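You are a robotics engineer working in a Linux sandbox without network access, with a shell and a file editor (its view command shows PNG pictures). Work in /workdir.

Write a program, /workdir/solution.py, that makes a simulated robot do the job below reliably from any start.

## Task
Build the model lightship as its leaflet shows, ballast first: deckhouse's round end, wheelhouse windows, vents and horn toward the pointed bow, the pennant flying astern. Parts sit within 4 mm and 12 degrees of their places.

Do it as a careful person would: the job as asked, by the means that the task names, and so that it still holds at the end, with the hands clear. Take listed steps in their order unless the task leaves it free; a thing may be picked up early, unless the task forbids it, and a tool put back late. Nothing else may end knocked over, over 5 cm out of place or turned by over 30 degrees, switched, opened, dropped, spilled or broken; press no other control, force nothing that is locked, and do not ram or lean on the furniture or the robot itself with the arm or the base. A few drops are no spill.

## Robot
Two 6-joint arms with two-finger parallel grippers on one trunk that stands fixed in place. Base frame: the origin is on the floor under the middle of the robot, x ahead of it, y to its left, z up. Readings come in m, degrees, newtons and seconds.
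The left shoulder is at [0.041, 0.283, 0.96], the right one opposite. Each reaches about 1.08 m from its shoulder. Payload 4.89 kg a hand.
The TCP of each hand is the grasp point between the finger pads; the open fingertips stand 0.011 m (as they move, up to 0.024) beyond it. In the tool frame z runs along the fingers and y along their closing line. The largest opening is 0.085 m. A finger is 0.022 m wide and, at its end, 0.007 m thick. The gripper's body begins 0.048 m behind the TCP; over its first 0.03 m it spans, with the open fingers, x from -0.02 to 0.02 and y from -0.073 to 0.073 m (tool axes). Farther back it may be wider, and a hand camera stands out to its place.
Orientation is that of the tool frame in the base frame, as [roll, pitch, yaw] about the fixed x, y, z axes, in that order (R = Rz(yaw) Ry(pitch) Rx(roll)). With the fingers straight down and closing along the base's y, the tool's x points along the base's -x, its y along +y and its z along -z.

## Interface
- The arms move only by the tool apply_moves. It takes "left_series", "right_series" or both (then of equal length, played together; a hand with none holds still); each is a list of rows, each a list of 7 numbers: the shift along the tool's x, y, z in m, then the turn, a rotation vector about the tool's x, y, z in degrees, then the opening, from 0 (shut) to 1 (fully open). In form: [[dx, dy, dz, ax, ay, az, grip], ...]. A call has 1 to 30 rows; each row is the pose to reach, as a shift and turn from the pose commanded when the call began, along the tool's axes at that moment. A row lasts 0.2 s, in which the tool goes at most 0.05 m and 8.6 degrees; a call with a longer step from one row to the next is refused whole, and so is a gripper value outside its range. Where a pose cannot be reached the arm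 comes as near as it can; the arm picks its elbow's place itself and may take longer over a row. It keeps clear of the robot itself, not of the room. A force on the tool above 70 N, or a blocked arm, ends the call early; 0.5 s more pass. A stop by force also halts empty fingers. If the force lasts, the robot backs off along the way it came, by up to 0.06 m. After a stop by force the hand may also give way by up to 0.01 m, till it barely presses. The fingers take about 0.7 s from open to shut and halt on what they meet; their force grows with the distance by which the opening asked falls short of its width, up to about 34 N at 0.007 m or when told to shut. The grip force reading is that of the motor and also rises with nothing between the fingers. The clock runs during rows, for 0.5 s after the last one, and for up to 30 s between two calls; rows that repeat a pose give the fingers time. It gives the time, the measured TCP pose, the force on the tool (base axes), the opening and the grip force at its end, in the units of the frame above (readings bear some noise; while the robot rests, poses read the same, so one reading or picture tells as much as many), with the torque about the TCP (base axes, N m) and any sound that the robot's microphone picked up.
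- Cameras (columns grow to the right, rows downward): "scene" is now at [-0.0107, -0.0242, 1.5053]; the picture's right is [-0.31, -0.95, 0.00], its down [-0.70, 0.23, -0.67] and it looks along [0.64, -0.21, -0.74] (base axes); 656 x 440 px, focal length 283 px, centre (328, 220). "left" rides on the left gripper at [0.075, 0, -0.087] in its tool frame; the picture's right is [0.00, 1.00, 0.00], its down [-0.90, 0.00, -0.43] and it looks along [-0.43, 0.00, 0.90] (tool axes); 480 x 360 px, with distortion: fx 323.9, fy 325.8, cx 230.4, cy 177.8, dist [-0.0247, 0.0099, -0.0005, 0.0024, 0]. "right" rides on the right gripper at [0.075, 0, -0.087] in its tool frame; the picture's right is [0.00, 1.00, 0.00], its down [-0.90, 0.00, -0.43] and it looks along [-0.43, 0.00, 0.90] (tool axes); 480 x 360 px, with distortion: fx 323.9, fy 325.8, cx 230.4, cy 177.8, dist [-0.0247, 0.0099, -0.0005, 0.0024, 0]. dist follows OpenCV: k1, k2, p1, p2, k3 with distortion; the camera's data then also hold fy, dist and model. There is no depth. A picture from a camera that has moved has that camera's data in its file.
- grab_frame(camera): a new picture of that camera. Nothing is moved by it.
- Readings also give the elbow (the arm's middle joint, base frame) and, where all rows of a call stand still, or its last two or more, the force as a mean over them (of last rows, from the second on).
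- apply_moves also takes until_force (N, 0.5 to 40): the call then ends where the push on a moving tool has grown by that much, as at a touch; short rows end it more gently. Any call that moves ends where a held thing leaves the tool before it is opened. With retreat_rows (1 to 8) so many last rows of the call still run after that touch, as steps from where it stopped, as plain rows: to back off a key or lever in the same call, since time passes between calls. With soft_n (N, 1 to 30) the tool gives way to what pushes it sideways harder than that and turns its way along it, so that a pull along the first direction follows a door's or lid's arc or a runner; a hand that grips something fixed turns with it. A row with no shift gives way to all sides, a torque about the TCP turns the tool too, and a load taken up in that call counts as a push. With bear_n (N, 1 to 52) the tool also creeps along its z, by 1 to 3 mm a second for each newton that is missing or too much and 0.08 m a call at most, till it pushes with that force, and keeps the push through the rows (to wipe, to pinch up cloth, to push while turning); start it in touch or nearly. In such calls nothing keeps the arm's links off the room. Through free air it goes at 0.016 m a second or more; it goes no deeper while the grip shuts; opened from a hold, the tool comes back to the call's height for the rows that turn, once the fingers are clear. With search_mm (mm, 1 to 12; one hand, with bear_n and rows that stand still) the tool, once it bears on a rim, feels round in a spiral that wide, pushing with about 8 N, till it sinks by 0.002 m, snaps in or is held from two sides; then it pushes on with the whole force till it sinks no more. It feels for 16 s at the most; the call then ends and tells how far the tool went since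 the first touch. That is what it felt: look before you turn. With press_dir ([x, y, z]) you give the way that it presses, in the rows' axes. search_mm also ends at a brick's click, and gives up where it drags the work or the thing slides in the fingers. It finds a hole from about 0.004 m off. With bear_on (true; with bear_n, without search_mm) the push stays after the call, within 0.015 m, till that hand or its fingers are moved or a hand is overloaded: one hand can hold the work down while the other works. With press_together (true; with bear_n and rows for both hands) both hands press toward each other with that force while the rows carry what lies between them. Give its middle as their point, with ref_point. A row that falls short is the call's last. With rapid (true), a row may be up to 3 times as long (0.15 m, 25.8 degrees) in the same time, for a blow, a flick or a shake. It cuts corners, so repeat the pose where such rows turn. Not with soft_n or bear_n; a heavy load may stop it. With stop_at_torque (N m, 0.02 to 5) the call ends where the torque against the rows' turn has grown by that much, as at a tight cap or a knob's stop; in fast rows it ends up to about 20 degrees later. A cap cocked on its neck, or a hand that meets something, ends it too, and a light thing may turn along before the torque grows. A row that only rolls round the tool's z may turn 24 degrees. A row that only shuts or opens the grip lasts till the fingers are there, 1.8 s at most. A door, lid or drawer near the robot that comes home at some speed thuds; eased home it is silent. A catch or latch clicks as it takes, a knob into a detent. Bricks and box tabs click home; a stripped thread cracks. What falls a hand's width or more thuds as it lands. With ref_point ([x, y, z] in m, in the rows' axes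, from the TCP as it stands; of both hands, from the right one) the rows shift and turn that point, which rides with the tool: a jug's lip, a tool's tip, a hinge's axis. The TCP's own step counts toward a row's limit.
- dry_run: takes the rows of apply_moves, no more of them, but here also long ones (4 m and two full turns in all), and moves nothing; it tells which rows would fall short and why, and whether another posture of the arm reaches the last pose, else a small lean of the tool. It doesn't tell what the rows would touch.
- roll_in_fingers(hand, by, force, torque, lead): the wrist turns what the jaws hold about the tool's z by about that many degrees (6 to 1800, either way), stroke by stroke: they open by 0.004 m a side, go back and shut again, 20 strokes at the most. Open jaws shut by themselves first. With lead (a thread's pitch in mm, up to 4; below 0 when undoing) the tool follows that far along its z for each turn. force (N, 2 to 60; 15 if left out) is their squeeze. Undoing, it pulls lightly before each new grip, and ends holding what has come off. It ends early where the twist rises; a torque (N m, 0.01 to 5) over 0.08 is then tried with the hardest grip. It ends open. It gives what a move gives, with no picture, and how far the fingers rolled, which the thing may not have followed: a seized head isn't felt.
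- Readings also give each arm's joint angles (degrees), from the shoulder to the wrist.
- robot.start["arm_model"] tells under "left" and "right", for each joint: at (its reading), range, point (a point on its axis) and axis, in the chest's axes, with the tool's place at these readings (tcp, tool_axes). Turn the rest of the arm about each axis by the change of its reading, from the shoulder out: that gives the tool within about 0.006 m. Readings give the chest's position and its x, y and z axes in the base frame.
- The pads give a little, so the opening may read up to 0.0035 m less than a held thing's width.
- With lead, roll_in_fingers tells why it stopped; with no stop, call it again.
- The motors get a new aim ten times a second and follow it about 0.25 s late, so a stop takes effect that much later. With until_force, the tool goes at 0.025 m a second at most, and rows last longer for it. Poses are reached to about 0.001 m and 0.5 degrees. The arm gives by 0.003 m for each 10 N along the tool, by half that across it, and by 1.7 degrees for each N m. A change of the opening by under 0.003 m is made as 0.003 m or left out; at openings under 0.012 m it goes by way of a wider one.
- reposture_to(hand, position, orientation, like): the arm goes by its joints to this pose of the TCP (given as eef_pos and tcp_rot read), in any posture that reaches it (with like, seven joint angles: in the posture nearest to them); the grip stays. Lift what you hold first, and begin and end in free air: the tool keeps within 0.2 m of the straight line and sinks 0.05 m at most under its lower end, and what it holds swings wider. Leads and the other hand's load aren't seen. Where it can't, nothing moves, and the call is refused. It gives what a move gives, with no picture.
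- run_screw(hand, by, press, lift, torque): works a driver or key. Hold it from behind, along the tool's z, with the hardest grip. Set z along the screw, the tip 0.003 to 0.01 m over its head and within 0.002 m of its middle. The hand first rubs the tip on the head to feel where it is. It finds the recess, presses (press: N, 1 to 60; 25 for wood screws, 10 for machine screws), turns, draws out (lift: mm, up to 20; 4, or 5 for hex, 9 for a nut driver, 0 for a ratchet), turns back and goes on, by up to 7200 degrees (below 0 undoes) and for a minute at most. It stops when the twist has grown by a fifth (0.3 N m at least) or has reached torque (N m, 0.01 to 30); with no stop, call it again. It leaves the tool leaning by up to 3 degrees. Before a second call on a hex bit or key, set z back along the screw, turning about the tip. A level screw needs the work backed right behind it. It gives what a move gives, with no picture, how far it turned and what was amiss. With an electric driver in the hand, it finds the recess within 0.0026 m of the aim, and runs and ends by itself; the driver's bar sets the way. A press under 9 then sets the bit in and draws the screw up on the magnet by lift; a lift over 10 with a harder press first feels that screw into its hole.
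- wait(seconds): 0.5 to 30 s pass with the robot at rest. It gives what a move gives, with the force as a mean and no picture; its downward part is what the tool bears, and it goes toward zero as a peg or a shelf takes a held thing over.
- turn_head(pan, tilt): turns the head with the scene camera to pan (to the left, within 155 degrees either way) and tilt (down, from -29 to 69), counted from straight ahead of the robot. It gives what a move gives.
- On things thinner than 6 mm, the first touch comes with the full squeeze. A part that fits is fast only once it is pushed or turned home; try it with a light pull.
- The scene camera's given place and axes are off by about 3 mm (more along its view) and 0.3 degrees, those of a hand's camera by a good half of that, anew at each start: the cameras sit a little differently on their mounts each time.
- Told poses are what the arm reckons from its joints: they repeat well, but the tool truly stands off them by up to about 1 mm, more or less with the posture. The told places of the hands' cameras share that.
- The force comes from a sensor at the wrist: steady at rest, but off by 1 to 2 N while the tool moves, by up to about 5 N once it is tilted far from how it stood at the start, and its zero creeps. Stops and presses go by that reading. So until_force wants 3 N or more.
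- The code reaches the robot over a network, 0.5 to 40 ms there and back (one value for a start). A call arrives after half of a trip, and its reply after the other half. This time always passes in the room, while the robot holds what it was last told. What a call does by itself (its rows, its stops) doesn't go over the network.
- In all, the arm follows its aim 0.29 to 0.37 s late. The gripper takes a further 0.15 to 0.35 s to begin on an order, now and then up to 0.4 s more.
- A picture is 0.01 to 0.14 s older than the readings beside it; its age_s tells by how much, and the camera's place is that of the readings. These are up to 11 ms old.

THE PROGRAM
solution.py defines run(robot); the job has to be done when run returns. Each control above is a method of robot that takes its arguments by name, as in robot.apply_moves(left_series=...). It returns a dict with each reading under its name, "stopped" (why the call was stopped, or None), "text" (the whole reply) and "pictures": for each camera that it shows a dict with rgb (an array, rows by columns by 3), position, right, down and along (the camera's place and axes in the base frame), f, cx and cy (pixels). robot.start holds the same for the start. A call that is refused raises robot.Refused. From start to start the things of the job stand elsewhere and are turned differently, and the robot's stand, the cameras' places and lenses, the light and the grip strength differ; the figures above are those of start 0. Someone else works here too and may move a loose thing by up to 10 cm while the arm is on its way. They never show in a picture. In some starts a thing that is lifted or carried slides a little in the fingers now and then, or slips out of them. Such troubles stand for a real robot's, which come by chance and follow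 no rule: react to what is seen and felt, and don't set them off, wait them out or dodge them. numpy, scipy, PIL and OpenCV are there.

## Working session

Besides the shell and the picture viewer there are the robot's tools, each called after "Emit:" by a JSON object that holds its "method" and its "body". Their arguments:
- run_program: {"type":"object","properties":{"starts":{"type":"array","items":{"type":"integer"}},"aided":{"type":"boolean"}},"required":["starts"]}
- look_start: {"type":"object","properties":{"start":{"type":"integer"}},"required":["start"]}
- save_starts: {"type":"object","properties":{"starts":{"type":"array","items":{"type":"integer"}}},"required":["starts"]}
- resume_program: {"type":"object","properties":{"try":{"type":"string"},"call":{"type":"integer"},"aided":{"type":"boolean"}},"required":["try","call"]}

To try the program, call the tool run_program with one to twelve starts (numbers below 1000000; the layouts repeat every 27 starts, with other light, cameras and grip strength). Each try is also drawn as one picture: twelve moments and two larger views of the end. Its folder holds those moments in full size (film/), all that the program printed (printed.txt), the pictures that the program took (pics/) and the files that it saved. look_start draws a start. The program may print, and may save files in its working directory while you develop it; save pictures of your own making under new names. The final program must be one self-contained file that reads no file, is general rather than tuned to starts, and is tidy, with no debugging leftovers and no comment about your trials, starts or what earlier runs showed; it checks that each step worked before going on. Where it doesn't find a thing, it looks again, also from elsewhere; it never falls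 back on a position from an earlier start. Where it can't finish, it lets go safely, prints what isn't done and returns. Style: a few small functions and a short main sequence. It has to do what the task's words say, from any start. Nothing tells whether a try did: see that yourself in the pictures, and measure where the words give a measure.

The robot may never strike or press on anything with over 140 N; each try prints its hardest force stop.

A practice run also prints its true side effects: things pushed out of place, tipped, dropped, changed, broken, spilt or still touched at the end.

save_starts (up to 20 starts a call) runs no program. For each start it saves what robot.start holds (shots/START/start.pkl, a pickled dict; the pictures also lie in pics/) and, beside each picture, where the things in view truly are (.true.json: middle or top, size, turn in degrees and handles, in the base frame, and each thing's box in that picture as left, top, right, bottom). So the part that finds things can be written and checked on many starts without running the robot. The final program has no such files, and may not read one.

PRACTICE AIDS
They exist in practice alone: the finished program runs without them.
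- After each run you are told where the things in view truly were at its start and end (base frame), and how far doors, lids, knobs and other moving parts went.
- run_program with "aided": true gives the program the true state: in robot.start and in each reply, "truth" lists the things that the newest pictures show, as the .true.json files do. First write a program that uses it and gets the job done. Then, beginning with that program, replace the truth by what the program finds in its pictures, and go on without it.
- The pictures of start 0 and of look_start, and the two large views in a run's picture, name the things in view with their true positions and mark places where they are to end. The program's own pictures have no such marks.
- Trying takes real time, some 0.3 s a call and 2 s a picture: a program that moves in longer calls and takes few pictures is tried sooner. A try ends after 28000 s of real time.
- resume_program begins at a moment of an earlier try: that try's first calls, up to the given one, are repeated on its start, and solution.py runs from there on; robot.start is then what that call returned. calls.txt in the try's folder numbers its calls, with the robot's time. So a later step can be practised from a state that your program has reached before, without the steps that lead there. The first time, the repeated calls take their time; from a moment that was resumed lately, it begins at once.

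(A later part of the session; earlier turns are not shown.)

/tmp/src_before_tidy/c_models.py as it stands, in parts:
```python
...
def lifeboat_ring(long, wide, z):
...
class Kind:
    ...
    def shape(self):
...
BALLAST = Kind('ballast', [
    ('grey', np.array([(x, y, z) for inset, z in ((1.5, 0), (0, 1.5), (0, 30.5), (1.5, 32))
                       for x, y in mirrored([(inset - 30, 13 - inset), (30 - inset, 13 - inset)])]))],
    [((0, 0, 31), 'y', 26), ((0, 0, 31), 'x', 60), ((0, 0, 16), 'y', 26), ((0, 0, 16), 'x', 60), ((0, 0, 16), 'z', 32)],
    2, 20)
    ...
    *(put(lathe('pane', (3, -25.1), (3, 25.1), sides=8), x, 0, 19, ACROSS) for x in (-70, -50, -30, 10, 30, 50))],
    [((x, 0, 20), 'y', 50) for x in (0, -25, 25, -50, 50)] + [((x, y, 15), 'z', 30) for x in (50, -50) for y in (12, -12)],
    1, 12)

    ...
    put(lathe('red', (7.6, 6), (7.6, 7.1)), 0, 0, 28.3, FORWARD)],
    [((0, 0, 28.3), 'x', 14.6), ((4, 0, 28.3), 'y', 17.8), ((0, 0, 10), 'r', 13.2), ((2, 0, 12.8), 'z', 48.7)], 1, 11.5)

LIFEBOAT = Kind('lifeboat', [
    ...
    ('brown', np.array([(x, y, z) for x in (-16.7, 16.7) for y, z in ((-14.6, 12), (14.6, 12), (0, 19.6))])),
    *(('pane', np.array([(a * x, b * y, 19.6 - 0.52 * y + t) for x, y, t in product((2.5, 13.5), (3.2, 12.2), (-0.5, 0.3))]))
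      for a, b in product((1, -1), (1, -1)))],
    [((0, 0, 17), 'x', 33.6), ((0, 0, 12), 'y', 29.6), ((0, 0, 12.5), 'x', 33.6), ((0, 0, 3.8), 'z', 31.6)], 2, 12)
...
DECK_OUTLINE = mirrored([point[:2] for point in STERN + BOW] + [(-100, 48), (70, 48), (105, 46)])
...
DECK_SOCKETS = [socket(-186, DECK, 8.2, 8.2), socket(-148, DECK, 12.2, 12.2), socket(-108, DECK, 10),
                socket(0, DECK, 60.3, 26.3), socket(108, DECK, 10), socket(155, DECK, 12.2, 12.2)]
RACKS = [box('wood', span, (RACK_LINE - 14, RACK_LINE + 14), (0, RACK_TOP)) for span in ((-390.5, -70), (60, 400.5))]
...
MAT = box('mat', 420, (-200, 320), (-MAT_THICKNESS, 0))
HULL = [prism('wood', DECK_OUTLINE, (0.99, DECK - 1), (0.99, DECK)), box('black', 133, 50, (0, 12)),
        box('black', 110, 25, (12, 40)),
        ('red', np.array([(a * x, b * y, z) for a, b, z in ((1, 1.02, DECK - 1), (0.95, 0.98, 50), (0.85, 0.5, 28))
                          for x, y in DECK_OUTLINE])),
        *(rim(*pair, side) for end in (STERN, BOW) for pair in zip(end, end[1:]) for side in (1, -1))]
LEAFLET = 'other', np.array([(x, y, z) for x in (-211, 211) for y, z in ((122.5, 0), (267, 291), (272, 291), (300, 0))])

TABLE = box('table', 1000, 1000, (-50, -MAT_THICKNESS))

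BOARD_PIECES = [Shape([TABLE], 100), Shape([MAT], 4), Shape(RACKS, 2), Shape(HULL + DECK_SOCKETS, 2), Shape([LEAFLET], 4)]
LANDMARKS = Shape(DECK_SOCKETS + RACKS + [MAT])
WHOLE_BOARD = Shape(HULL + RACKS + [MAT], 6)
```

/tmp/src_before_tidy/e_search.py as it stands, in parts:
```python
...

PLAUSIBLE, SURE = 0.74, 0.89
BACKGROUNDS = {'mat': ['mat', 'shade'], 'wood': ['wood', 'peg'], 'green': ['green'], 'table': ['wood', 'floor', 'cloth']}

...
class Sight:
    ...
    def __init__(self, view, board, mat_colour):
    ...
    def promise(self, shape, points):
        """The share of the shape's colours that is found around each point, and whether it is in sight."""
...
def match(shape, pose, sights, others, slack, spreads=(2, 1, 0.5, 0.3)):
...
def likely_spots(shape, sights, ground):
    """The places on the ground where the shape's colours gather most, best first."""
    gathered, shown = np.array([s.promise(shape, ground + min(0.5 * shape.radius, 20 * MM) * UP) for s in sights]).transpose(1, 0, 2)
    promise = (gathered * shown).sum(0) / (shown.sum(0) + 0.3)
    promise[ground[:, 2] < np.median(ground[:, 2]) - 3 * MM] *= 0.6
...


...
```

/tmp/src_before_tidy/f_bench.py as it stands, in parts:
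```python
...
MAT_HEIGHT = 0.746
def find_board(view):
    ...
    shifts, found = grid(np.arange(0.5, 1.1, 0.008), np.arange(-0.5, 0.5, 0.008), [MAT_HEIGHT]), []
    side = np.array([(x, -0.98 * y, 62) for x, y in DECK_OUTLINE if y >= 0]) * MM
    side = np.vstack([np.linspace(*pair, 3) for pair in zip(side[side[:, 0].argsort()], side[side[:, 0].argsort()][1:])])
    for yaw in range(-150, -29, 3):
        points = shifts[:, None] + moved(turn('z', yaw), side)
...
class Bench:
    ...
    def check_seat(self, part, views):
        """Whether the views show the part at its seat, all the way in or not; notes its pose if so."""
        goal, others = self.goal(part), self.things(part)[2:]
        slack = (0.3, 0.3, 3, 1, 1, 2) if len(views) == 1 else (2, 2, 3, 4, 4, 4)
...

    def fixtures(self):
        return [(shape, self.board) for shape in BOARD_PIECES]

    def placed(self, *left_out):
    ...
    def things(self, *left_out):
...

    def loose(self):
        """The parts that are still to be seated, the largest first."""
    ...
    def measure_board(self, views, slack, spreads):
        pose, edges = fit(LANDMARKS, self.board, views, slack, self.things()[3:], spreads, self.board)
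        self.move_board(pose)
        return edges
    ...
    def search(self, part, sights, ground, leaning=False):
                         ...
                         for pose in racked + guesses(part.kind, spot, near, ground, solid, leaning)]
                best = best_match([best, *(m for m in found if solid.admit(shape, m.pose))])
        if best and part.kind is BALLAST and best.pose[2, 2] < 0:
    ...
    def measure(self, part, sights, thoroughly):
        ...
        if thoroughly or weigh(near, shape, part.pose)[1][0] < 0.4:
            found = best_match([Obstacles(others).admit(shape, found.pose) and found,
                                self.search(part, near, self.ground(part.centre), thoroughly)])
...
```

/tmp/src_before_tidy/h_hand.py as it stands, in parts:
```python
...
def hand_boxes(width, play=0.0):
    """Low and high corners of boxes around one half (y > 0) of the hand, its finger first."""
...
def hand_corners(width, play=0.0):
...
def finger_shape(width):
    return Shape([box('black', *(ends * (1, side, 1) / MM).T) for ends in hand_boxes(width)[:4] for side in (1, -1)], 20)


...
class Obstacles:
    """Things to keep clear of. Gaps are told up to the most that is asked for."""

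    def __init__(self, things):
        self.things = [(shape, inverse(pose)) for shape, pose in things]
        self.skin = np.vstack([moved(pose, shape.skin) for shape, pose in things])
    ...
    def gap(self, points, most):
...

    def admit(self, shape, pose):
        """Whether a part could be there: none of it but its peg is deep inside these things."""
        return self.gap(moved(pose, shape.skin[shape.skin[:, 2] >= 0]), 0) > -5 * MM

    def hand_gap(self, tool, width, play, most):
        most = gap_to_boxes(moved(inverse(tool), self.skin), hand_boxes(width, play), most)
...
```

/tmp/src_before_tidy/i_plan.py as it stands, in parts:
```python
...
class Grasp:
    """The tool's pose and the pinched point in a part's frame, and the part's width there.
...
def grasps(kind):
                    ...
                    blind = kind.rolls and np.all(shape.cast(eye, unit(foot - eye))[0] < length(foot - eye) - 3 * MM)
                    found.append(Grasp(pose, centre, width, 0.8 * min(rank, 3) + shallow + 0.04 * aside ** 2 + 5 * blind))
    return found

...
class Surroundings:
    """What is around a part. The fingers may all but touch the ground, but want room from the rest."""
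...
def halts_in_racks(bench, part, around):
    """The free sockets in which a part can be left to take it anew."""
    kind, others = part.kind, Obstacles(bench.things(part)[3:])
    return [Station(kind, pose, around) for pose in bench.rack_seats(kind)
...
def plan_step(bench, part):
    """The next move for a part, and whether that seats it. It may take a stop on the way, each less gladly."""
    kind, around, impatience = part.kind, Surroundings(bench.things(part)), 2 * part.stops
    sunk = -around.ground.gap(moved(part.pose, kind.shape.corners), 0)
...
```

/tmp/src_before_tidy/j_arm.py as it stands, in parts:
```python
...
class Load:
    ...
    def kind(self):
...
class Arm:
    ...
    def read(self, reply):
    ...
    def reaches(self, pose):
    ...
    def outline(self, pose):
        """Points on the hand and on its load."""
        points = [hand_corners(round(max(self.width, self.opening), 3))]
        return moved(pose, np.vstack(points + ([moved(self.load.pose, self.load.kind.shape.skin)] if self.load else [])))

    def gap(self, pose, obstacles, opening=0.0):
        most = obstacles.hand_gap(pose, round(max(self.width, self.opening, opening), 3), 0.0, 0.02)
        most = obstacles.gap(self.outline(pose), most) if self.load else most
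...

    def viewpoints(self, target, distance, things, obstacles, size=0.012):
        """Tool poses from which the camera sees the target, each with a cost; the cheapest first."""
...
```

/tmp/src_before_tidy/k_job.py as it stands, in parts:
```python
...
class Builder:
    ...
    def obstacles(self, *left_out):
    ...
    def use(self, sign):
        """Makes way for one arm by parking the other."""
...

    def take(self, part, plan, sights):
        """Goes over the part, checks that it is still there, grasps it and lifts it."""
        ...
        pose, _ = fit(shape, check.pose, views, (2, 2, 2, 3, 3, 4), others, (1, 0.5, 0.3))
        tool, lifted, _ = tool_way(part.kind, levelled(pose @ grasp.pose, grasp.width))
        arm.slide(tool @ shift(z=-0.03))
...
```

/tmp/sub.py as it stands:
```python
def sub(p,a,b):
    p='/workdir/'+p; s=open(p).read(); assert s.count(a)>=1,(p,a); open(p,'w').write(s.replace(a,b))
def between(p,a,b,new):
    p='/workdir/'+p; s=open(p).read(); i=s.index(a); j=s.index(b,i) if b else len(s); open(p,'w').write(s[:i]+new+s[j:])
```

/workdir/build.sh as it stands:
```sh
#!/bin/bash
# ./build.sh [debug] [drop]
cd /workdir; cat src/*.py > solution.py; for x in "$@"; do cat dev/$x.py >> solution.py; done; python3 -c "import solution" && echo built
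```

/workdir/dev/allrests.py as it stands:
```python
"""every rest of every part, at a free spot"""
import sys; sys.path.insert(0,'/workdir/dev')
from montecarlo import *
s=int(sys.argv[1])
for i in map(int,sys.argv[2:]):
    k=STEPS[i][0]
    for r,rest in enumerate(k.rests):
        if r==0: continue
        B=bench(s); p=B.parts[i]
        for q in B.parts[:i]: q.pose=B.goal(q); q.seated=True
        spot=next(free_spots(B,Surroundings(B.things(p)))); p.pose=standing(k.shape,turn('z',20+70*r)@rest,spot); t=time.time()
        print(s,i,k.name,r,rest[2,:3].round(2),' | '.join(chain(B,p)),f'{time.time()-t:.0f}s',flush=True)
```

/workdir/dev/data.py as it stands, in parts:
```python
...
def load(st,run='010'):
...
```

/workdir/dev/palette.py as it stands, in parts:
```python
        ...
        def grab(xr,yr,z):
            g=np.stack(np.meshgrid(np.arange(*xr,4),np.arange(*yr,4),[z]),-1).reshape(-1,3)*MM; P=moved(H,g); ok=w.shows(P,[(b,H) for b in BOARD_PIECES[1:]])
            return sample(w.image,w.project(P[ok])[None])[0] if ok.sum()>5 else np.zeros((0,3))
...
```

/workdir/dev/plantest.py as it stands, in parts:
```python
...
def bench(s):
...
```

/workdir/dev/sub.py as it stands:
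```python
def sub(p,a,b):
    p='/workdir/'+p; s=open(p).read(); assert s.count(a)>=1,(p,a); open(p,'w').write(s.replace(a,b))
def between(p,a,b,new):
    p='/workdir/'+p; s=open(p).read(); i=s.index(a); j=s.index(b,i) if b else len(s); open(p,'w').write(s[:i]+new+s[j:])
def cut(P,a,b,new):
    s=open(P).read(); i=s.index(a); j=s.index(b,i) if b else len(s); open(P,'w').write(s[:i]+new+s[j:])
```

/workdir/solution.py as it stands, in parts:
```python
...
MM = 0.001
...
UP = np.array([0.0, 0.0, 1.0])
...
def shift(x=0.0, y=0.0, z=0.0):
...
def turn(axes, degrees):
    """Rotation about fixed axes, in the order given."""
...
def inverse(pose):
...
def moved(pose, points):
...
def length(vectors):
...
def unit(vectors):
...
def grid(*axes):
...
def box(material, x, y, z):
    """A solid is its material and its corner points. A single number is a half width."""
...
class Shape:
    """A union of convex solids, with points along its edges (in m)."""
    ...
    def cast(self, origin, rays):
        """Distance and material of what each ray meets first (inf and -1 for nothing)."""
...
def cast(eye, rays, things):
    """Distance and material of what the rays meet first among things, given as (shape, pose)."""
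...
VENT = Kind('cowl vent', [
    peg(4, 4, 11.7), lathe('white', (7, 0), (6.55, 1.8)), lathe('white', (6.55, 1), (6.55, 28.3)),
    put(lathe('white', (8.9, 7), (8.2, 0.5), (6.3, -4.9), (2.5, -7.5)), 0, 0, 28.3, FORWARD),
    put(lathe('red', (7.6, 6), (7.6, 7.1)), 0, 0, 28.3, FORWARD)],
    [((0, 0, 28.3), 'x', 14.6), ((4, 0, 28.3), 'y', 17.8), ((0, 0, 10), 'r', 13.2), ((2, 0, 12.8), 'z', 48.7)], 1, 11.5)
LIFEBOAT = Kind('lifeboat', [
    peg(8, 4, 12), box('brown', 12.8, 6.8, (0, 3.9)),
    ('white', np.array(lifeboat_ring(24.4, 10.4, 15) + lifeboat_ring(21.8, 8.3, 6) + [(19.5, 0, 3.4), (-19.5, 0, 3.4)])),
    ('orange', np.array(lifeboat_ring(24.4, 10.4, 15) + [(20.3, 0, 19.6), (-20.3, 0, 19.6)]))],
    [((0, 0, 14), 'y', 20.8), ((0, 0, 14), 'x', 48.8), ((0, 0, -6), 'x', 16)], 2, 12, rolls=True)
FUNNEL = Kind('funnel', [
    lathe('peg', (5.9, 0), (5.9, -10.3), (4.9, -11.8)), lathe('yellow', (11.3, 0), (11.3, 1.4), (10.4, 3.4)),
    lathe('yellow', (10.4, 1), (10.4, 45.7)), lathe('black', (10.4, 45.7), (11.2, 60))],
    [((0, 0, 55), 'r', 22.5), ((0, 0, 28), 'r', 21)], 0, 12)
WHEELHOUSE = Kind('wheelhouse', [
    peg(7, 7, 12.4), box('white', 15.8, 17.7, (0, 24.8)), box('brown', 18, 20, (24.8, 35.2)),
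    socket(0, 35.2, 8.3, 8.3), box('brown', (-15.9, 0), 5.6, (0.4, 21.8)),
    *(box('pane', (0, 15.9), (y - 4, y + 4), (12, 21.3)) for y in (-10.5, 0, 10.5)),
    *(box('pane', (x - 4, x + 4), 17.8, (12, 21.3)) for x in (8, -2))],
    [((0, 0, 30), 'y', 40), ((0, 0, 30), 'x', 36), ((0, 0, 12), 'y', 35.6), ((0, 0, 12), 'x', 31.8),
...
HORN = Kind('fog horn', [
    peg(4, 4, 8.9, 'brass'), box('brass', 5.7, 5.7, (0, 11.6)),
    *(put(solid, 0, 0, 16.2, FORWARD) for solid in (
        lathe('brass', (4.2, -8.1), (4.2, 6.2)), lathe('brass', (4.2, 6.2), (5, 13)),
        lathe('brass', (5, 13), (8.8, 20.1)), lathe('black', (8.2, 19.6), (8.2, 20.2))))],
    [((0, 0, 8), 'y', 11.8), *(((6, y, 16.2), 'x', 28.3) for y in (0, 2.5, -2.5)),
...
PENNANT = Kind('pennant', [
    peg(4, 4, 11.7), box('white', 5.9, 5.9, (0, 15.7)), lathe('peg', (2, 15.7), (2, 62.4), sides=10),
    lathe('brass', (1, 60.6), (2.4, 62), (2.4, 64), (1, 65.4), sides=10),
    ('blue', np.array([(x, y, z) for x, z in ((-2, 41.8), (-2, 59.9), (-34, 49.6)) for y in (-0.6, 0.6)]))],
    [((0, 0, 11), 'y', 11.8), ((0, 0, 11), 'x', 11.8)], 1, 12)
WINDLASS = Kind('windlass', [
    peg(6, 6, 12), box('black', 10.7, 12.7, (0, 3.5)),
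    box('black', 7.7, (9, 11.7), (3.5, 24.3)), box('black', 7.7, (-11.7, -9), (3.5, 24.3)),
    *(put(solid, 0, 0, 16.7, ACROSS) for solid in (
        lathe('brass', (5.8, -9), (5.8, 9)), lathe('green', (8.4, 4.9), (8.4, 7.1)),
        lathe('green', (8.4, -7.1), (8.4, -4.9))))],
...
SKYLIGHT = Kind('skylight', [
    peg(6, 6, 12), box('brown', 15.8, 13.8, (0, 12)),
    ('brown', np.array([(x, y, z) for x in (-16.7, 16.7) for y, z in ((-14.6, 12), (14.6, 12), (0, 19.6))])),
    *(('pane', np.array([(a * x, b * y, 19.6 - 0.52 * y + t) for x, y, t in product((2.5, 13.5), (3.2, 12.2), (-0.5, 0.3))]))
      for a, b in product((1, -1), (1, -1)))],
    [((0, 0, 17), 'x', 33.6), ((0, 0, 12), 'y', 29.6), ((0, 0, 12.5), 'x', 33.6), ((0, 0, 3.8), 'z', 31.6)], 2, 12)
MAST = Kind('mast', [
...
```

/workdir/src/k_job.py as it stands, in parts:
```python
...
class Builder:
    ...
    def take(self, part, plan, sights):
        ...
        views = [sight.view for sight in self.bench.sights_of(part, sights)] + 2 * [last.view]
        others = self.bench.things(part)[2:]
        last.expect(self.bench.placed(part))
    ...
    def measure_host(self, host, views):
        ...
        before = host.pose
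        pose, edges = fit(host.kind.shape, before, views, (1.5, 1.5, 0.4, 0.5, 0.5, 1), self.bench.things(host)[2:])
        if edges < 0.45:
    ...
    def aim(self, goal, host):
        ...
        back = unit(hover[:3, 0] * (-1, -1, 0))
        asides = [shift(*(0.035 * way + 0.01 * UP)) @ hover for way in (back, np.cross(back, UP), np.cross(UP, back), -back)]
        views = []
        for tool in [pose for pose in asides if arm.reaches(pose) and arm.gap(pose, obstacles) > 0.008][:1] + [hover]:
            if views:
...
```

```bash
cd /workdir; cat > /tmp/t.py <<'E'
exec(open('/workdir/dev/sub.py').read())
# ---- models
sub('src/c_models.py',"""    [((x, 0, 20), 'y', 50) for x in (0, -25, 25, -50, 50)] + [((x, y, 15), 'z', 30) for x in (50, -50) for y in (12, -12)],
    1, 12)""","""    [*(((x, 0, 20), 'y', 50) for x in (0, -25, 25, -50, 50)),
     *(((x, y, 15), 'z', 30) for x in (50, -50) for y in (12, -12))], 1, 12)""")
sub('src/c_models.py',"""((2, 0, 12.8), 'z', 48.7)], 1, 11.5)""","""((2, 0, 12.8), 'z', 48.7)],
    1, 11.5)""")
sub('src/c_models.py',"""19.6 - 0.52 * y + t) for x, y, t in product((2.5, 13.5), (3.2, 12.2), (-0.5, 0.3))]))""","""19.6 - 0.52 * y + t)
                         for x, y, t in product((2.5, 13.5), (3.2, 12.2), (-0.5, 0.3))]))""")
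sub('src/c_models.py',"""(272, 291), (300, 0))])

TABLE""","""(272, 291), (300, 0))])
TABLE""")
sub('src/c_models.py',"""BOARD_PIECES = [Shape([TABLE], 100), Shape([MAT], 4), Shape(RACKS, 2), Shape(HULL + DECK_SOCKETS, 2), Shape([LEAFLET], 4)]
""","""BOARD_PIECES = {'table': Shape([TABLE], 100), 'mat': Shape([MAT], 4), 'racks': Shape(RACKS, 2),
                'hull': Shape(HULL + DECK_SOCKETS, 2), 'leaflet': Shape([LEAFLET], 4)}
""")
# ---- search
sub('src/e_search.py',"""BACKGROUNDS = {'mat': ['mat', 'shade'], 'wood': ['wood', 'peg'], 'green': ['green'], 'table': ['wood', 'floor', 'cloth']}""",
"""# What a part may be seen against, and the colours that each of these can have.
BACKGROUNDS = {'mat': ['mat', 'shade'], 'wood': ['wood', 'peg'], 'green': ['green'],
               'table': ['wood', 'floor', 'cloth']}""")
sub('src/e_search.py',"""PLAUSIBLE, SURE = 0.74, 0.89
""","""PLAUSIBLE, SURE = 0.74, 0.89  # qualities of a match

""")
sub('src/e_search.py','''    """The places on the ground where the shape's colours gather most, best first."""
    gathered, shown = np.array([s.promise(shape, ground + min(0.5 * shape.radius, 20 * MM) * UP) for s in sights]).transpose(1, 0, 2)
''','''    """The places on the ground where the shape's colours gather most, best first. Those off the mat count less."""
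    middles = ground + min(0.5 * shape.radius, 20 * MM) * UP
    gathered, shown = np.array([s.promise(shape, middles) for s in sights]).transpose(1, 0, 2)
''')
# ---- bench
sub('src/f_bench.py',"""    side = np.array([(x, -0.98 * y, 62) for x, y in DECK_OUTLINE if y >= 0]) * MM
    side = np.vstack([np.linspace(*pair, 3) for pair in zip(side[side[:, 0].argsort()], side[side[:, 0].argsort()][1:])])
""","""    side = np.array([(x, -0.98 * y, 62) for x, y in sorted(DECK_OUTLINE) if y >= 0]) * MM
    side = np.vstack([np.linspace(*pair, 3) for pair in zip(side, side[1:])])
""")
sub('src/f_bench.py',"self.things(part)[2:]","self.on_ground(part)")
sub('src/f_bench.py','''    def fixtures(self):
        return [(shape, self.board) for shape in BOARD_PIECES]
''','''    def fixtures(self, *names):
        """These pieces of the board, or all of them."""
        return [(BOARD_PIECES[name], self.board) for name in names or BOARD_PIECES]
''')
sub('src/f_bench.py','''    def loose(self):''','''    def on_ground(self, *left_out):
        return self.fixtures('racks', 'hull', 'leaflet') + self.placed(*left_out)

    def has_room(self, part, pose):
        """Whether the part could be there: none of it but its peg is deep inside a rack, the hull or another part."""
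        skin, firm = part.kind.shape.skin, Obstacles(self.fixtures('racks', 'hull') + self.placed(part))
        return firm.gap(moved(pose, skin[skin[:, 2] >= 0]), 0) > -5 * MM

    def loose(self):''')
sub('src/f_bench.py',"""        pose, edges = fit(LANDMARKS, self.board, views, slack, self.things()[3:], spreads, self.board)
""","""        others = self.fixtures('hull', 'leaflet') + self.placed()
        pose, edges = fit(LANDMARKS, self.board, views, slack, others, spreads, self.board)
""")
sub('src/f_bench.py',"solid.admit(shape, m.pose)","self.has_room(part, m.pose)")
sub('src/f_bench.py',"""        others = self.on_ground(part)
        found = match(shape, part.pose, near, others, (3, 3, 3, 6, 6, 8))""","""        found = match(shape, part.pose, near, self.on_ground(part), (3, 3, 3, 6, 6, 8))""")
sub('src/f_bench.py',"Obstacles(others).admit(shape, found.pose)","self.has_room(part, found.pose)")
# ---- hand
sub('src/h_hand.py','''    def admit(self, shape, pose):
        """Whether a part could be there: none of it but its peg is deep inside these things."""
        return self.gap(moved(pose, shape.skin[shape.skin[:, 2] >= 0]), 0) > -5 * MM

''','')
sub('src/h_hand.py',"""    return Shape([box('black', *(ends * (1, side, 1) / MM).T) for ends in hand_boxes(width)[:4] for side in (1, -1)], 20)
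""","""    spans = [(ends * (1, side, 1) / MM).T for ends in hand_boxes(width)[:4] for side in (1, -1)]
    return Shape([box('black', *span) for span in spans], 20)
""")
# ---- plan
sub('src/i_plan.py',"""                    found.append(Grasp(pose, centre, width, 0.8 * min(rank, 3) + shallow + 0.04 * aside ** 2 + 5 * blind))
""","""                    cost = 0.8 * min(rank, 3) + shallow + 0.04 * aside ** 2 + 5 * blind
                    found.append(Grasp(pose, centre, width, cost))
""")
sub('src/i_plan.py',"""    def __init__(self, things):
        self.ground, self.rest = Obstacles(things[:2]), Obstacles(things[2:])""","""    def __init__(self, bench, part):
        self.ground, self.rest = Obstacles(bench.fixtures('table', 'mat')), Obstacles(bench.on_ground(part))""")
sub('src/i_plan.py',"Surroundings(bench.things(part))","Surroundings(bench, part)")
sub('src/i_plan.py',"Obstacles(bench.things(part)[3:])","Obstacles(bench.fixtures('hull', 'leaflet') + bench.placed(part))")
# ---- arm
sub('src/j_arm.py',"""        points = [hand_corners(round(max(self.width, self.opening), 3))]
        return moved(pose, np.vstack(points + ([moved(self.load.pose, self.load.kind.shape.skin)] if self.load else [])))
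""","""        points = [hand_corners(round(max(self.width, self.opening), 3))]
        if self.load:
            points.append(moved(self.load.pose, self.load.kind.shape.skin))
        return moved(pose, np.vstack(points))
""")
between('src/j_arm.py',"    def viewpoints(",None,'''    def can_hover(self, tool, obstacles):
        return (self.reaches(tool) and self.outline(tool)[:, 2].min() > MAT_HEIGHT + 0.09
                and self.gap(tool, obstacles, MAX_OPENING) > 0.018)

    def viewpoints(self, target, distance, things, obstacles):
        """Tool poses from which the camera sees the target, each with a cost; the cheapest first."""
        around = target + 0.012 * grid((-1, 0, 1), (-1, 0, 1), [0])
        joints, found = solve_joints(self.sign, self.pose), []
        for bearing, elevation in product(range(0, 360, 30), (85, 72, 60, 48)):
            facing = shift(*target) @ turn('xz', (-90 - elevation, bearing)) @ turn('z', 180)
            for further in (0, 0.04, 0.08):
                camera = facing @ shift(z=-distance - further)
                eye, tool = camera[:3, 3], camera @ inverse(self.mount)
                if self.can_hover(tool, obstacles):
                    hidden = np.mean(cast(eye, unit(around - eye), things)[0] < length(around - eye))
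                    way = np.abs(solve_joints(self.sign, tool) - joints).max()
                    found.append((6 * hidden + way / 100 + 10 * further + abs(elevation - 68) / 60, tool))
                    break
        return sorted(found, key=lambda viewpoint: viewpoint[0])


''')
# ---- job
sub('src/k_job.py',"self.bench.things(part)[2:]","self.bench.on_ground(part)")
sub('src/k_job.py',"self.bench.things(host)[2:]","self.bench.on_ground(host)")
sub('src/k_job.py',"bench.things(part)[2:]","bench.on_ground(part)")
sub('src/k_job.py',"""        asides = [shift(*(0.035 * way + 0.01 * UP)) @ hover for way in (back, np.cross(back, UP), np.cross(UP, back), -back)]
""","""        asides = [shift(*(0.035 * way + 0.01 * UP)) @ hover
                  for way in (back, np.cross(back, UP), np.cross(UP, back), -back)]
""")
E
python3 /tmp/t.py; sed -i 's/BOARD_PIECES\[/list(BOARD_PIECES.values())[/g' dev/*.py; grep -n 'Surroundings(' dev/*.py; awk 'length>120{print FILENAME":"FNR": "length}' src/*.py; ./build.sh
cat > /tmp/unused.py <<'E'
import ast,re,collections
s=open('/workdir/solution.py').read(); t=ast.parse(s)
names=collections.Counter(re.findall(r'[A-Za-z_]\w*',s))
for n in ast.walk(t):
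    if isinstance(n,(ast.FunctionDef,ast.ClassDef)) and names[n.name]<2: print('unused',n.name)
    if isinstance(n,ast.alias) and names[(n.asname or n.name)]<2: print('unused import',n.name)
    if isinstance(n,ast.Name) and names[n.id]<2 and isinstance(n.ctx,ast.Store): print('unused name',n.id)
    if isinstance(n,ast.FunctionDef):
        st={x.id for x in ast.walk(n) if isinstance(x,ast.Name) and isinstance(x.ctx,ast.Store)}|{a.arg for a in n.args.args}
        ld={x.id for x in ast.walk(n) if isinstance(x,ast.Name) and isinstance(x.ctx,ast.Load)}
        if st-ld-{'_','self'}: print(n.name,st-ld)
        if n.end_lineno-n.lineno>22: print('long',n.name,n.end_lineno-n.lineno)
E
python3 /tmp/unused.py
```

```text
dev/allrests.py:11:        spot=next(free_spots(B,Surroundings(B.things(p)))); p.pose=standing(k.shape,turn('z',20+70*r)@rest,spot); t=time.time()
src/c_models.py:75: 121
built
unused run
long take 24
```

```bash
cd /workdir; sed -n 75p src/c_models.py; cat > /tmp/t.py <<'E'
exec(open('/workdir/dev/sub.py').read())
sub('dev/allrests.py',"Surroundings(B.things(p))","Surroundings(B,p)")
between('src/k_job.py',"    def take(","        tool, lifted, _ = tool_way",'''    def confirm(self, part, pose, sights):
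        """Checks with a last view that the part is still there; returns its pose as all the views show it."""
        shape, others = part.kind.shape, self.bench.on_ground(part)
        last = self.arm.sight(self.arm.view(), self.bench)
        last.expect(self.bench.placed(part))
        check = match(shape, pose, [last], others, (2, 2, 1, 2, 2, 4))
        if max(check.quality, check.edges) < 0.65 or length(moved(check.pose, shape.middle) - part.centre) > 3 * MM:
            raise Mishap('it has moved')
        views = [sight.view for sight in self.bench.sights_of(part, sights)] + 2 * [last.view]
        return fit(shape, check.pose, views, (2, 2, 2, 3, 3, 4), others, (1, 0.5, 0.3))[0]

    def take(self, part, plan, sights):
        """Goes over the part, grasps it and lifts it."""
        arm, grasp = self.use(plan.sign), plan.grasp
        _, _, backed_off = tool_way(part.kind, levelled(plan.source @ grasp.pose, grasp.width))
        arm.travel(backed_off, self.obstacles(), grasp.width + 2 * PLAY)
        pose = self.confirm(part, plan.source, sights)
''')
E
python3 /tmp/t.py; awk 'length>120{print FILENAME":"FNR": "$0}' src/*.py; sed -n 112,148p src/k_job.py; tail -12 runs/031_start305/solution.py
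```

```text
    ('white', np.array(lifeboat_ring(24.4, 10.4, 15) + lifeboat_ring(21.8, 8.3, 6) + [(19.5, 0, 3.4), (-19.5, 0, 3.4)])),
src/c_models.py:75:     ('white', np.array(lifeboat_ring(24.4, 10.4, 15) + lifeboat_ring(21.8, 8.3, 6) + [(19.5, 0, 3.4), (-19.5, 0, 3.4)])),
            elif searches:
                searches.pop(0)()
        raise Stuck(f'the {part.kind.name} is not to be found')

    # ---- taking

    def confirm(self, part, pose, sights):
        """Checks with a last view that the part is still there; returns its pose as all the views show it."""
        shape, others = part.kind.shape, self.bench.on_ground(part)
        last = self.arm.sight(self.arm.view(), self.bench)
        last.expect(self.bench.placed(part))
        check = match(shape, pose, [last], others, (2, 2, 1, 2, 2, 4))
        if max(check.quality, check.edges) < 0.65 or length(moved(check.pose, shape.middle) - part.centre) > 3 * MM:
            raise Mishap('it has moved')
        views = [sight.view for sight in self.bench.sights_of(part, sights)] + 2 * [last.view]
        return fit(shape, check.pose, views, (2, 2, 2, 3, 3, 4), others, (1, 0.5, 0.3))[0]

    def take(self, part, plan, sights):
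        """Goes over the part, grasps it and lifts it."""
        arm, grasp = self.use(plan.sign), plan.grasp
        _, _, backed_off = tool_way(part.kind, levelled(plan.source @ grasp.pose, grasp.width))
        arm.travel(backed_off, self.obstacles(), grasp.width + 2 * PLAY)
        pose = self.confirm(part, plan.source, sights)
        tool, lifted, _ = tool_way(part.kind, levelled(pose @ grasp.pose, grasp.width))
        arm.slide(tool @ shift(z=-0.03))
        arm.go(straight(arm.pose, tool, 0.12) + [tool], until_force=10)
        off = moved(inverse(arm.pose), tool[:3, 3])
        arm.grip(0)
        if grasp.rough:
            grasp.width = arm.width
        if not max(MM, grasp.width - 4 * MM) < arm.width < grasp.width + 3 * MM:
            raise Mishap(f'the fingers shut to {arm.width / MM:.0f} mm, not on it')
        part.last_seen, part.pose, part.held = part.centre, None, True
        arm.load = Load(part, shift(off[0], 0, off[2]) @ inverse(grasp.pose), grasp, tool @ inverse(grasp.pose))
        arm.slide(lifted, 0.3)

    # ---- placing
        _done.add(s.load.part); n=int(_rng.integers(2,9)); _go3(s,poses[:n])
        _log('PRINT DROP',s.load.kind.name,n,moved(inverse(_STATE['b'].bench.board)@s.pose@s.load.pose,s.load.kind.shape.middle)*1000)
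        s.opening=min(MAX_OPENING,s.width+.02); s.follow(poses[n:n+3] or [s.pose]); s.follow(straight(s.pose,shift(z=.03)@s.pose)); s.grip(0)
        raise Mishap('dropped')
    _go3(s,poses,**k)
Arm.go=_go4
_WHICH=[BALLAST,DECKHOUSE]
_seat=Builder.seat
def _seat2(s,part):
    if part.kind not in _WHICH: raise SystemError('enough')
    _seat(s,part)
Builder.seat=_seat2
```

```bash
cd /workdir; cat > /tmp/t.py <<'E'
exec(open('/workdir/dev/sub.py').read())
sub('src/c_models.py',"""lifeboat_ring(21.8, 8.3, 6) + [(19.5, 0, 3.4), (-19.5, 0, 3.4)])),""","""lifeboat_ring(21.8, 8.3, 6)
                       + [(19.5, 0, 3.4), (-19.5, 0, 3.4)])),""")
E
python3 /tmp/t.py; ./build.sh debug tumble; cat >> solution.py <<'E'
_WHICH=[BALLAST]
_seat=Builder.seat
def _seat2(s,part):
    if part.kind not in _WHICH: raise SystemError('enough')
    _seat(s,part)
Builder.seat=_seat2
E
```

```text
built
```

Emit:
{"method": "run_program", "body": {"starts": [305], "aided": true}}

```text
start 305: the program ran to its end; ended at 169 s after 97 calls; force stops 0; side effects: none; picture: runs/032_start305/film.png
truly, at the start (base frame, m): ballast block middle [0.904, 0.392, 0.762], turned 174.0 degrees; deckhouse middle [0.859, -0.309, 0.761], turned -90.0 degrees; blue pennant middle [0.561, 0.474, 0.783], turned 164.0 degrees; skylight middle [0.674, 0.405, 0.762], turned 100.0 degrees; mast middle [0.627, 0.441, 0.814], turned -86.0 degrees; lifeboat middle [0.607, 0.243, 0.762], turned -21.0 degrees; cowl vent middle [0.677, 0.072, 0.77], turned -81.0 degrees; ship funnel middle [0.857, -0.025, 0.782], turned 80.0 degrees; cowl vent middle [0.559, 0.283, 0.77], turned -86.0 degrees; wheelhouse middle [0.924, -0.177, 0.77], turned -4.0 degrees; mast middle [0.679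, -0.307, 0.815], turned -86.0 degrees; fog horn middle [0.745, -0.302, 0.756], turned -117.0 degrees; windlass middle [0.625, -0.174, 0.764], turned -43.0 degrees; masthead lantern middle [0.724, 0.354, 0.764], turned -136.0 degrees; masthead lantern middle [0.847, 0.324, 0.764], turned 127.0 degrees; blue child t-shirt middle [0.716, 0.628, 0.762], its own corners (two of the hem, then the upper outer ends) [[0.668, 0.601, 0.743], [0.72, 0.634, 0.742], [0.753, 0.568, 0.741], [0.665, 0.74, 0.741]], the middle of its top edge [0.76, 0.666, 0.742], 22% lying open
truly, at the end (base frame, m): ballast block middle [0.773, 0.08, 0.822], turned 94.0 degrees; deckhouse middle [0.859, -0.309, 0.761], turned -90.0 degrees; lifeboat middle [0.607, 0.243, 0.762], turned -21.0 degrees; cowl vent middle [0.677, 0.072, 0.77], turned -81.0 degrees; ship funnel middle [0.857, -0.025, 0.782], turned 80.0 degrees; cowl vent middle [0.559, 0.283, 0.77], turned -86.0 degrees; wheelhouse middle [0.923, -0.177, 0.77], turned -4.0 degrees; mast middle [0.679, -0.307, 0.815], turned -86.0 degrees; fog horn middle [0.745, -0.302, 0.756], turned -117.0 degrees; windlass middle [0.625, -0.174, 0.764], turned -43.0 degrees; lightship hull middle [0.773, 0.081, 0.791], turned -86.0 degrees; lightship project board middle [0.832, 0.085, 0.753], turned -86.0 degrees; lightship leaflet middle [1.007, 0.095, 0.879], turned -91.0 degrees
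ballast: dropped
enough
```

```bash
cd /workdir; ./build.sh debug tumble; cat >> solution.py <<'E'
_WHICH=[]
_run3=run
def run(robot):
    r=np.random.default_rng(int(robot.start['pictures']['left']['rgb'].sum()))
    ks=[VENT,LIFEBOAT,FUNNEL,WHEELHOUSE,HORN,PENNANT,WINDLASS,SKYLIGHT,MAST,LANTERN]
    _WHICH.extend(ks[i] for i in r.permutation(10)[:4]); _run3(robot)
E
```

```text
built
```

Emit:
{"method": "run_program", "body": {"starts": [307,308,309,310,311,312], "aided": true}}

```text
start 307: the program ran to its end; ended at 1288 s after 708 calls; force stops 0; side effects: none; picture: runs/033_start307/film.png
truly, at the start (base frame, m): ballast block middle [0.607, 0.255, 0.762], turned -137.0 degrees; deckhouse middle [0.75, -0.328, 0.761], turned -98.0 degrees; blue pennant middle [0.592, 0.311, 0.783], turned -30.0 degrees; skylight middle [0.553, 0.142, 0.756], turned -112.0 degrees; mast middle [0.662, 0.41, 0.814], turned -94.0 degrees; lifeboat middle [0.623, 0.033, 0.762], turned 105.0 degrees; cowl vent middle [0.692, 0.216, 0.77], turned -23.0 degrees; ship funnel middle [0.525, -0.285, 0.776], turned -39.0 degrees; cowl vent middle [0.566, -0.249, 0.77], turned 176.0 degrees; wheelhouse middle [0.557, -0.177, 0.77], turned -29.0 degrees; mast middle [0.609, -0.338, 0.815], turned -94.0 degrees; fog horn middle [0.536, 0.092, 0.747], turned -126.0 degrees; windlass middle [0.684, -0.246, 0.765], turned 136.0 degrees; masthead lantern middle [0.707, 0.289, 0.764], turned -177.0 degrees; masthead lantern middle [0.83, 0.269, 0.764], turned 180.0 degrees; lightship hull middle [0.755, 0.032, 0.791], turned -94.0 degrees
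truly, at the end (base frame, m): deckhouse middle [0.756, 0.032, 0.841], turned -94.0 degrees; blue pennant middle [0.769, 0.231, 0.851], turned -94.0 degrees; skylight middle [0.766, 0.18, 0.83], turned 86.0 degrees; mast middle [0.763, 0.14, 0.874], turned -125.0 degrees; lifeboat middle [0.761, 0.091, 0.86], turned 86.0 degrees; cowl vent middle [0.757, 0.054, 0.868], turned -95.0 degrees; ship funnel middle [0.755, 0.028, 0.88], turned 36.0 degrees; cowl vent middle [0.754, 0.003, 0.868], turned -94.0 degrees; wheelhouse middle [0.751, -0.03, 0.868], turned -94.0 degrees; mast middle [0.747, -0.076, 0.874], turned -81.0 degrees; fog horn middle [0.75, -0.035, 0.9], turned -95.0 degrees; windlass middle [0.744, -0.122, 0.833], turned -94.0 degrees; masthead lantern middle [0.763, 0.14, 0.947], turned 177.0 degrees; masthead lantern middle [0.747, -0.076, 0.947], turned 81.0 degrees
deckhouse: the right arm stopped short: stopped in row 5 (right hand): the held thing left the tool; the commanded pose is now the measured one
lifeboat: dropped
funnel: dropped
wheelhouse: dropped
fog horn: dropped
windlass: the right arm stopped short: stopped in row 5 (right hand): the held thing left the tool; the commanded pose is now the measured one
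lantern: it has moved
The lightship is built.

start 308: the program ran to its end; ended at 325 s after 184 calls; force stops 0; side effects: none; picture: runs/033_start308/film.png
truly, at the start (base frame, m): ballast block middle [0.927, 0.309, 0.762], turned -98.0 degrees; deckhouse middle [0.734, -0.356, 0.761], turned 60.0 degrees; blue pennant middle [0.779, 0.277, 0.783], turned 65.0 degrees; skylight middle [0.579, 0.256, 0.756], turned 14.0 degrees; mast middle [0.681, 0.386, 0.814], turned -94.0 degrees; lifeboat middle [0.594, 0.117, 0.762], turned 130.0 degrees; cowl vent middle [0.685, 0.059, 0.77], turned 30.0 degrees; cowl vent middle [0.686, -0.169, 0.77], turned 31.0 degrees; wheelhouse middle [0.846, -0.363, 0.77], turned 178.0 degrees; mast middle [0.629, -0.363, 0.815], turned -94.0 degrees; fog horn middle [0.856, -0.286, 0.756], turned 93.0 degrees; windlass middle [0.577, -0.236, 0.764], turned -110.0 degrees; masthead lantern middle [0.634, 0.303, 0.764], turned -139.0 degrees; masthead lantern middle [0.59, 0.419, 0.758], turned 162.0 degrees; lightship hull middle [0.775, 0.008, 0.791], turned -94.0 degrees; blue child t-shirt middle [0.795, 0.558, 0.762], its own corners (two of the hem, then the upper outer ends) [[0.744, 0.538, 0.743], [0.8, 0.563, 0.742], [0.824, 0.494, 0.741], [0.76, 0.676, 0.741]], the middle of its top edge [0.843, 0.59, 0.742], 22% lying open
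truly, at the end (base frame, m): ballast block middle [0.775, 0.006, 0.839], turned 85.0 degrees; deckhouse middle [0.734, -0.356, 0.761], turned 60.0 degrees; blue pennant middle [0.779, 0.277, 0.783], turned 65.0 degrees; skylight middle [0.579, 0.256, 0.756], turned 14.0 degrees; mast middle [0.681, 0.386, 0.814], turned -94.0 degrees; lifeboat middle [0.594, 0.117, 0.762], turned 130.0 degrees; cowl vent middle [0.685, 0.059, 0.77], turned 30.0 degrees; ship funnel middle [0.854, -0.074, 0.782], turned 178.0 degrees; cowl vent middle [0.686, -0.169, 0.77], turned 31.0 degrees; wheelhouse middle [0.846, -0.363, 0.77], turned 178.0 degrees; mast middle [0.629, -0.363, 0.815], turned -94.0 degrees; fog horn middle [0.856, -0.286, 0.756], turned 93.0 degrees; windlass middle [0.577, -0.236, 0.764], turned -110.0 degrees; masthead lantern middle [0.634, 0.303, 0.764], turned -139.0 degrees; masthead lantern middle [0.59, 0.419, 0.758], turned 162.0 degrees
ballast: the left arm stopped short: stopped in row 9 (left hand): the held thing left the tool; the commanded pose is now the measured one
Giving up: the ballast is not to be found.
Not in place: ballast, deckhouse, cowl vent, cowl vent, lifeboat, funnel, wheelhouse, fog horn, pennant, windlass, skylight, mast, mast, lantern, lantern.

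start 309: the program ran to its end; ended at 981 s after 479 calls; force stops 0; side effects: ship wheelhouse on the floor; picture: runs/033_start309/film.png
truly, at the start (base frame, m): ballast block middle [0.762, 0.223, 0.762], turned -117.0 degrees; deckhouse middle [0.884, -0.328, 0.761], turned -170.0 degrees; blue pennant middle [0.627, 0.23, 0.783], turned -89.0 degrees; skylight middle [0.629, 0.154, 0.762], turned -122.0 degrees; mast middle [0.665, 0.317, 0.814], turned -84.0 degrees; lifeboat middle [0.894, 0.127, 0.762], turned -72.0 degrees; cowl vent middle [0.917, 0.036, 0.77], turned -1.0 degrees; ship funnel middle [0.904, -0.39, 0.782], turned -141.0 degrees; cowl vent middle [0.889, -0.275, 0.771], turned 114.0 degrees; wheelhouse middle [0.636, -0.129, 0.77], turned 164.0 degrees; mast middle [0.748, -0.429, 0.815], turned -84.0 degrees; fog horn middle [0.683, -0.338, 0.756], turned 97.0 degrees; windlass middle [0.929, -0.245, 0.765], turned 65.0 degrees; masthead lantern middle [0.869, 0.283, 0.764], turned -95.0 degrees; masthead lantern middle [0.933, 0.249, 0.764], turned 102.0 degrees; lightship hull middle [0.825, -0.038, 0.791], turned -84.0 degrees
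truly, at the end (base frame, m): deckhouse middle [0.826, -0.037, 0.841], turned -84.0 degrees; blue pennant middle [0.627, 0.23, 0.783], turned -89.0 degrees; skylight middle [0.629, 0.154, 0.762], turned -122.0 degrees; mast middle [0.666, 0.317, 0.814], turned -84.0 degrees; lifeboat middle [0.819, 0.021, 0.86], turned -84.0 degrees; cowl vent middle [0.823, -0.015, 0.868], turned -84.0 degrees; ship funnel middle [0.827, -0.041, 0.88], turned -110.0 degrees; cowl vent middle [0.829, -0.066, 0.868], turned -84.0 degrees; wheelhouse middle [0.238, 0.117, 0.024], turned -137.0 degrees; mast middle [0.748, -0.429, 0.815], turned -84.0 degrees; fog horn middle [0.683, -0.338, 0.756], turned 97.0 degrees; windlass middle [0.929, -0.245, 0.765], turned 65.0 degrees; masthead lantern middle [0.869, 0.283, 0.764], turned -95.0 degrees; masthead lantern middle [0.933, 0.249, 0.764], turned 102.0 degrees
truly, parts that move: gift box right back ear turns from 90 (shut) to 0 (open) degrees: 0 at the start, 0 to 0 on the way, 0 at the end
lifeboat: dropped
lifeboat: it has slipped out
wheelhouse: dropped
Giving up: the wheelhouse is not to be found.
Not in place: wheelhouse, fog horn, pennant, windlass, skylight, mast, mast, lantern, lantern.

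start 310: the program ran to its end; ended at 1919 s after 1005 calls; force stops 0; side effects: none; picture: runs/033_start310/film.png
truly, at the start (base frame, m): ballast block middle [0.692, 0.377, 0.762], turned -178.0 degrees; deckhouse middle [0.847, -0.201, 0.761], turned -159.0 degrees; blue pennant middle [0.597, 0.309, 0.783], turned -3.0 degrees; skylight middle [0.875, 0.36, 0.762], turned -123.0 degrees; mast middle [0.642, 0.454, 0.814], turned -90.0 degrees; lifeboat middle [0.615, 0.161, 0.762], turned 66.0 degrees; cowl vent middle [0.668, 0.075, 0.77], turned 163.0 degrees; ship funnel middle [0.728, -0.27, 0.782], turned 18.0 degrees; cowl vent middle [0.55, 0.248, 0.764], turned -136.0 degrees; wheelhouse middle [0.775, -0.383, 0.757], turned -80.0 degrees; mast middle [0.643, -0.296, 0.815], turned -90.0 degrees; windlass middle [0.552, -0.257, 0.758], turned 155.0 degrees; masthead lantern middle [0.742, 0.322, 0.764], turned 81.0 degrees; masthead lantern middle [0.592, 0.36, 0.764], turned 113.0 degrees; lightship hull middle [0.762, 0.084, 0.791], turned -90.0 degrees
truly, at the end (base frame, m): deckhouse middle [0.763, 0.085, 0.841], turned -90.0 degrees; blue pennant middle [0.763, 0.284, 0.851], turned -90.0 degrees; skylight middle [0.763, 0.232, 0.83], turned 90.0 degrees; mast middle [0.762, 0.192, 0.874], turned -129.0 degrees; lifeboat middle [0.763, 0.143, 0.86], turned 90.0 degrees; cowl vent middle [0.763, 0.056, 0.868], turned -95.0 degrees; ship funnel middle [0.763, 0.081, 0.88], turned 83.0 degrees; cowl vent middle [0.763, 0.107, 0.868], turned -90.0 degrees; wheelhouse middle [0.762, 0.023, 0.868], turned -90.0 degrees; mast middle [0.762, -0.024, 0.874], turned -127.0 degrees; fog horn middle [0.762, 0.018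, 0.9], turned -90.0 degrees; windlass middle [0.762, -0.071, 0.833], turned 90.0 degrees; masthead lantern middle [0.762, -0.024, 0.947], turned 60.0 degrees; masthead lantern middle [0.762, 0.191, 0.947], turned 108.0 degrees
cowl vent: dropped
cowl vent: dropped
wheelhouse: dropped
windlass: dropped
mast: dropped
mast: the left arm stopped short: stopped in row 17 (left hand): the held thing left the tool; the commanded pose is now the measured one
mast: dropped
The lightship is built.

start 311: the program ran to its end; ended at 1283 s after 714 calls; force stops 0; side effects: none; picture: runs/033_start311/film.png
truly, at the start (base frame, m): ballast block middle [0.905, 0.139, 0.762], turned -49.0 degrees; deckhouse middle [0.808, -0.502, 0.761], turned 137.0 degrees; blue pennant middle [0.551, 0.071, 0.777], turned -156.0 degrees; skylight middle [0.744, 0.064, 0.762], turned -114.0 degrees; mast middle [0.636, 0.184, 0.814], turned -96.0 degrees; lifeboat middle [0.565, -0.132, 0.762], turned 9.0 degrees; cowl vent middle [0.815, -0.033, 0.77], turned 159.0 degrees; ship funnel middle [0.628, -0.575, 0.782], turned -121.0 degrees; cowl vent middle [0.519, -0.43, 0.77], turned 17.0 degrees; wheelhouse middle [0.522, -0.335, 0.77], turned 105.0 degrees; mast middle [0.559, -0.562, 0.815], turned -96.0 degrees; fog horn middle [0.54, -0.261, 0.756], turned 157.0 degrees; windlass middle [0.625, -0.501, 0.765], turned -146.0 degrees; masthead lantern middle [0.835, 0.063, 0.764], turned 58.0 degrees; masthead lantern middle [0.673, 0.087, 0.764], turned -159.0 degrees; lightship hull middle [0.717, -0.196, 0.791], turned -96.0 degrees
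truly, at the end (base frame, m): deckhouse middle [0.718, -0.195, 0.841], turned -96.0 degrees; blue pennant middle [0.739, 0.003, 0.851], turned -96.0 degrees; skylight middle [0.733, -0.049, 0.83], turned 84.0 degrees; mast middle [0.729, -0.089, 0.874], turned -108.0 degrees; lifeboat middle [0.725, -0.137, 0.86], turned -96.0 degrees; cowl vent middle [0.721, -0.173, 0.868], turned -96.0 degrees; ship funnel middle [0.717, -0.199, 0.88], turned 25.0 degrees; cowl vent middle [0.715, -0.224, 0.868], turned -96.0 degrees; wheelhouse middle [0.711, -0.257, 0.868], turned -96.0 degrees; mast middle [0.706, -0.303, 0.874], turned -73.0 degrees; fog horn middle [0.71, -0.262, 0.9], turned -96.0 degrees; windlass middle [0.701, -0.35, 0.833], turned -96.0 degrees; masthead lantern middle [0.707, -0.303, 0.947], turned 131.0 degrees; masthead lantern middle [0.729, -0.089, 0.947], turned 179.0 degrees
lifeboat: dropped
funnel: dropped
wheelhouse: dropped
skylight: dropped
lantern: it has moved
The lightship is built.

start 312: the program ran to its end; ended at 555 s after 301 calls; force stops 0; side effects: ship vent2 on the floor; picture: runs/033_start312/film.png
truly, at the start (base frame, m): ballast block middle [0.544, 0.196, 0.762], turned 155.0 degrees; deckhouse middle [0.781, -0.482, 0.761], turned 80.0 degrees; blue pennant middle [0.535, 0.282, 0.777], turned -180.0 degrees; skylight middle [0.738, 0.153, 0.762], turned 175.0 degrees; mast middle [0.61, 0.28, 0.814], turned -90.0 degrees; lifeboat middle [0.566, 0.049, 0.762], turned 50.0 degrees; cowl vent middle [0.645, 0.004, 0.77], turned 24.0 degrees; ship funnel middle [0.575, -0.401, 0.782], turned 26.0 degrees; cowl vent middle [0.653, -0.166, 0.77], turned -28.0 degrees; wheelhouse middle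 [0.528, -0.329, 0.77], turned -123.0 degrees; mast middle [0.606, -0.47, 0.815], turned -90.0 degrees; fog horn middle [0.535, -0.469, 0.756], turned -147.0 degrees; windlass middle [0.649, -0.433, 0.765], turned -139.0 degrees; masthead lantern middle [0.65, 0.202, 0.764], turned -154.0 degrees; masthead lantern middle [0.796, 0.244, 0.764], turned 118.0 degrees; lightship hull middle [0.728, -0.091, 0.791], turned -90.0 degrees
truly, at the end (base frame, m): deckhouse middle [0.729, -0.09, 0.841], turned -90.0 degrees; blue pennant middle [0.535, 0.282, 0.777], turned -180.0 degrees; skylight middle [0.738, 0.153, 0.762], turned 175.0 degrees; mast middle [0.61, 0.28, 0.814], turned -90.0 degrees; lifeboat middle [0.566, 0.049, 0.762], turned 50.0 degrees; cowl vent middle [0.645, 0.004, 0.77], turned 24.0 degrees; ship funnel middle [0.575, -0.401, 0.782], turned 26.0 degrees; cowl vent middle [0.455, -0.445, 0.007], turned 48.0 degrees; wheelhouse middle [0.528, -0.329, 0.77], turned -123.0 degrees; mast middle [0.606, -0.47, 0.815], turned -90.0 degrees; fog horn middle [0.535, -0.469, 0.756], turned -147.0 degrees; windlass middle [0.649, -0.433, 0.765], turned -139.0 degrees; masthead lantern middle [0.65, 0.202, 0.764], turned -154.0 degrees; masthead lantern middle [0.796, 0.244, 0.764], turned 118.0 degrees
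ballast: the left arm stopped short: stopped in row 4 (left hand): the held thing left the tool; the commanded pose is now the measured one
deckhouse: the right arm stopped short: stopped in row 4 (right hand): the held thing left the tool; the commanded pose is now the measured one
cowl vent: dropped
Giving up: the cowl vent is not to be found.
Not in place: cowl vent, cowl vent, lifeboat, funnel, wheelhouse, fog horn, pennant, windlass, skylight, mast, mast, lantern, lantern.
```

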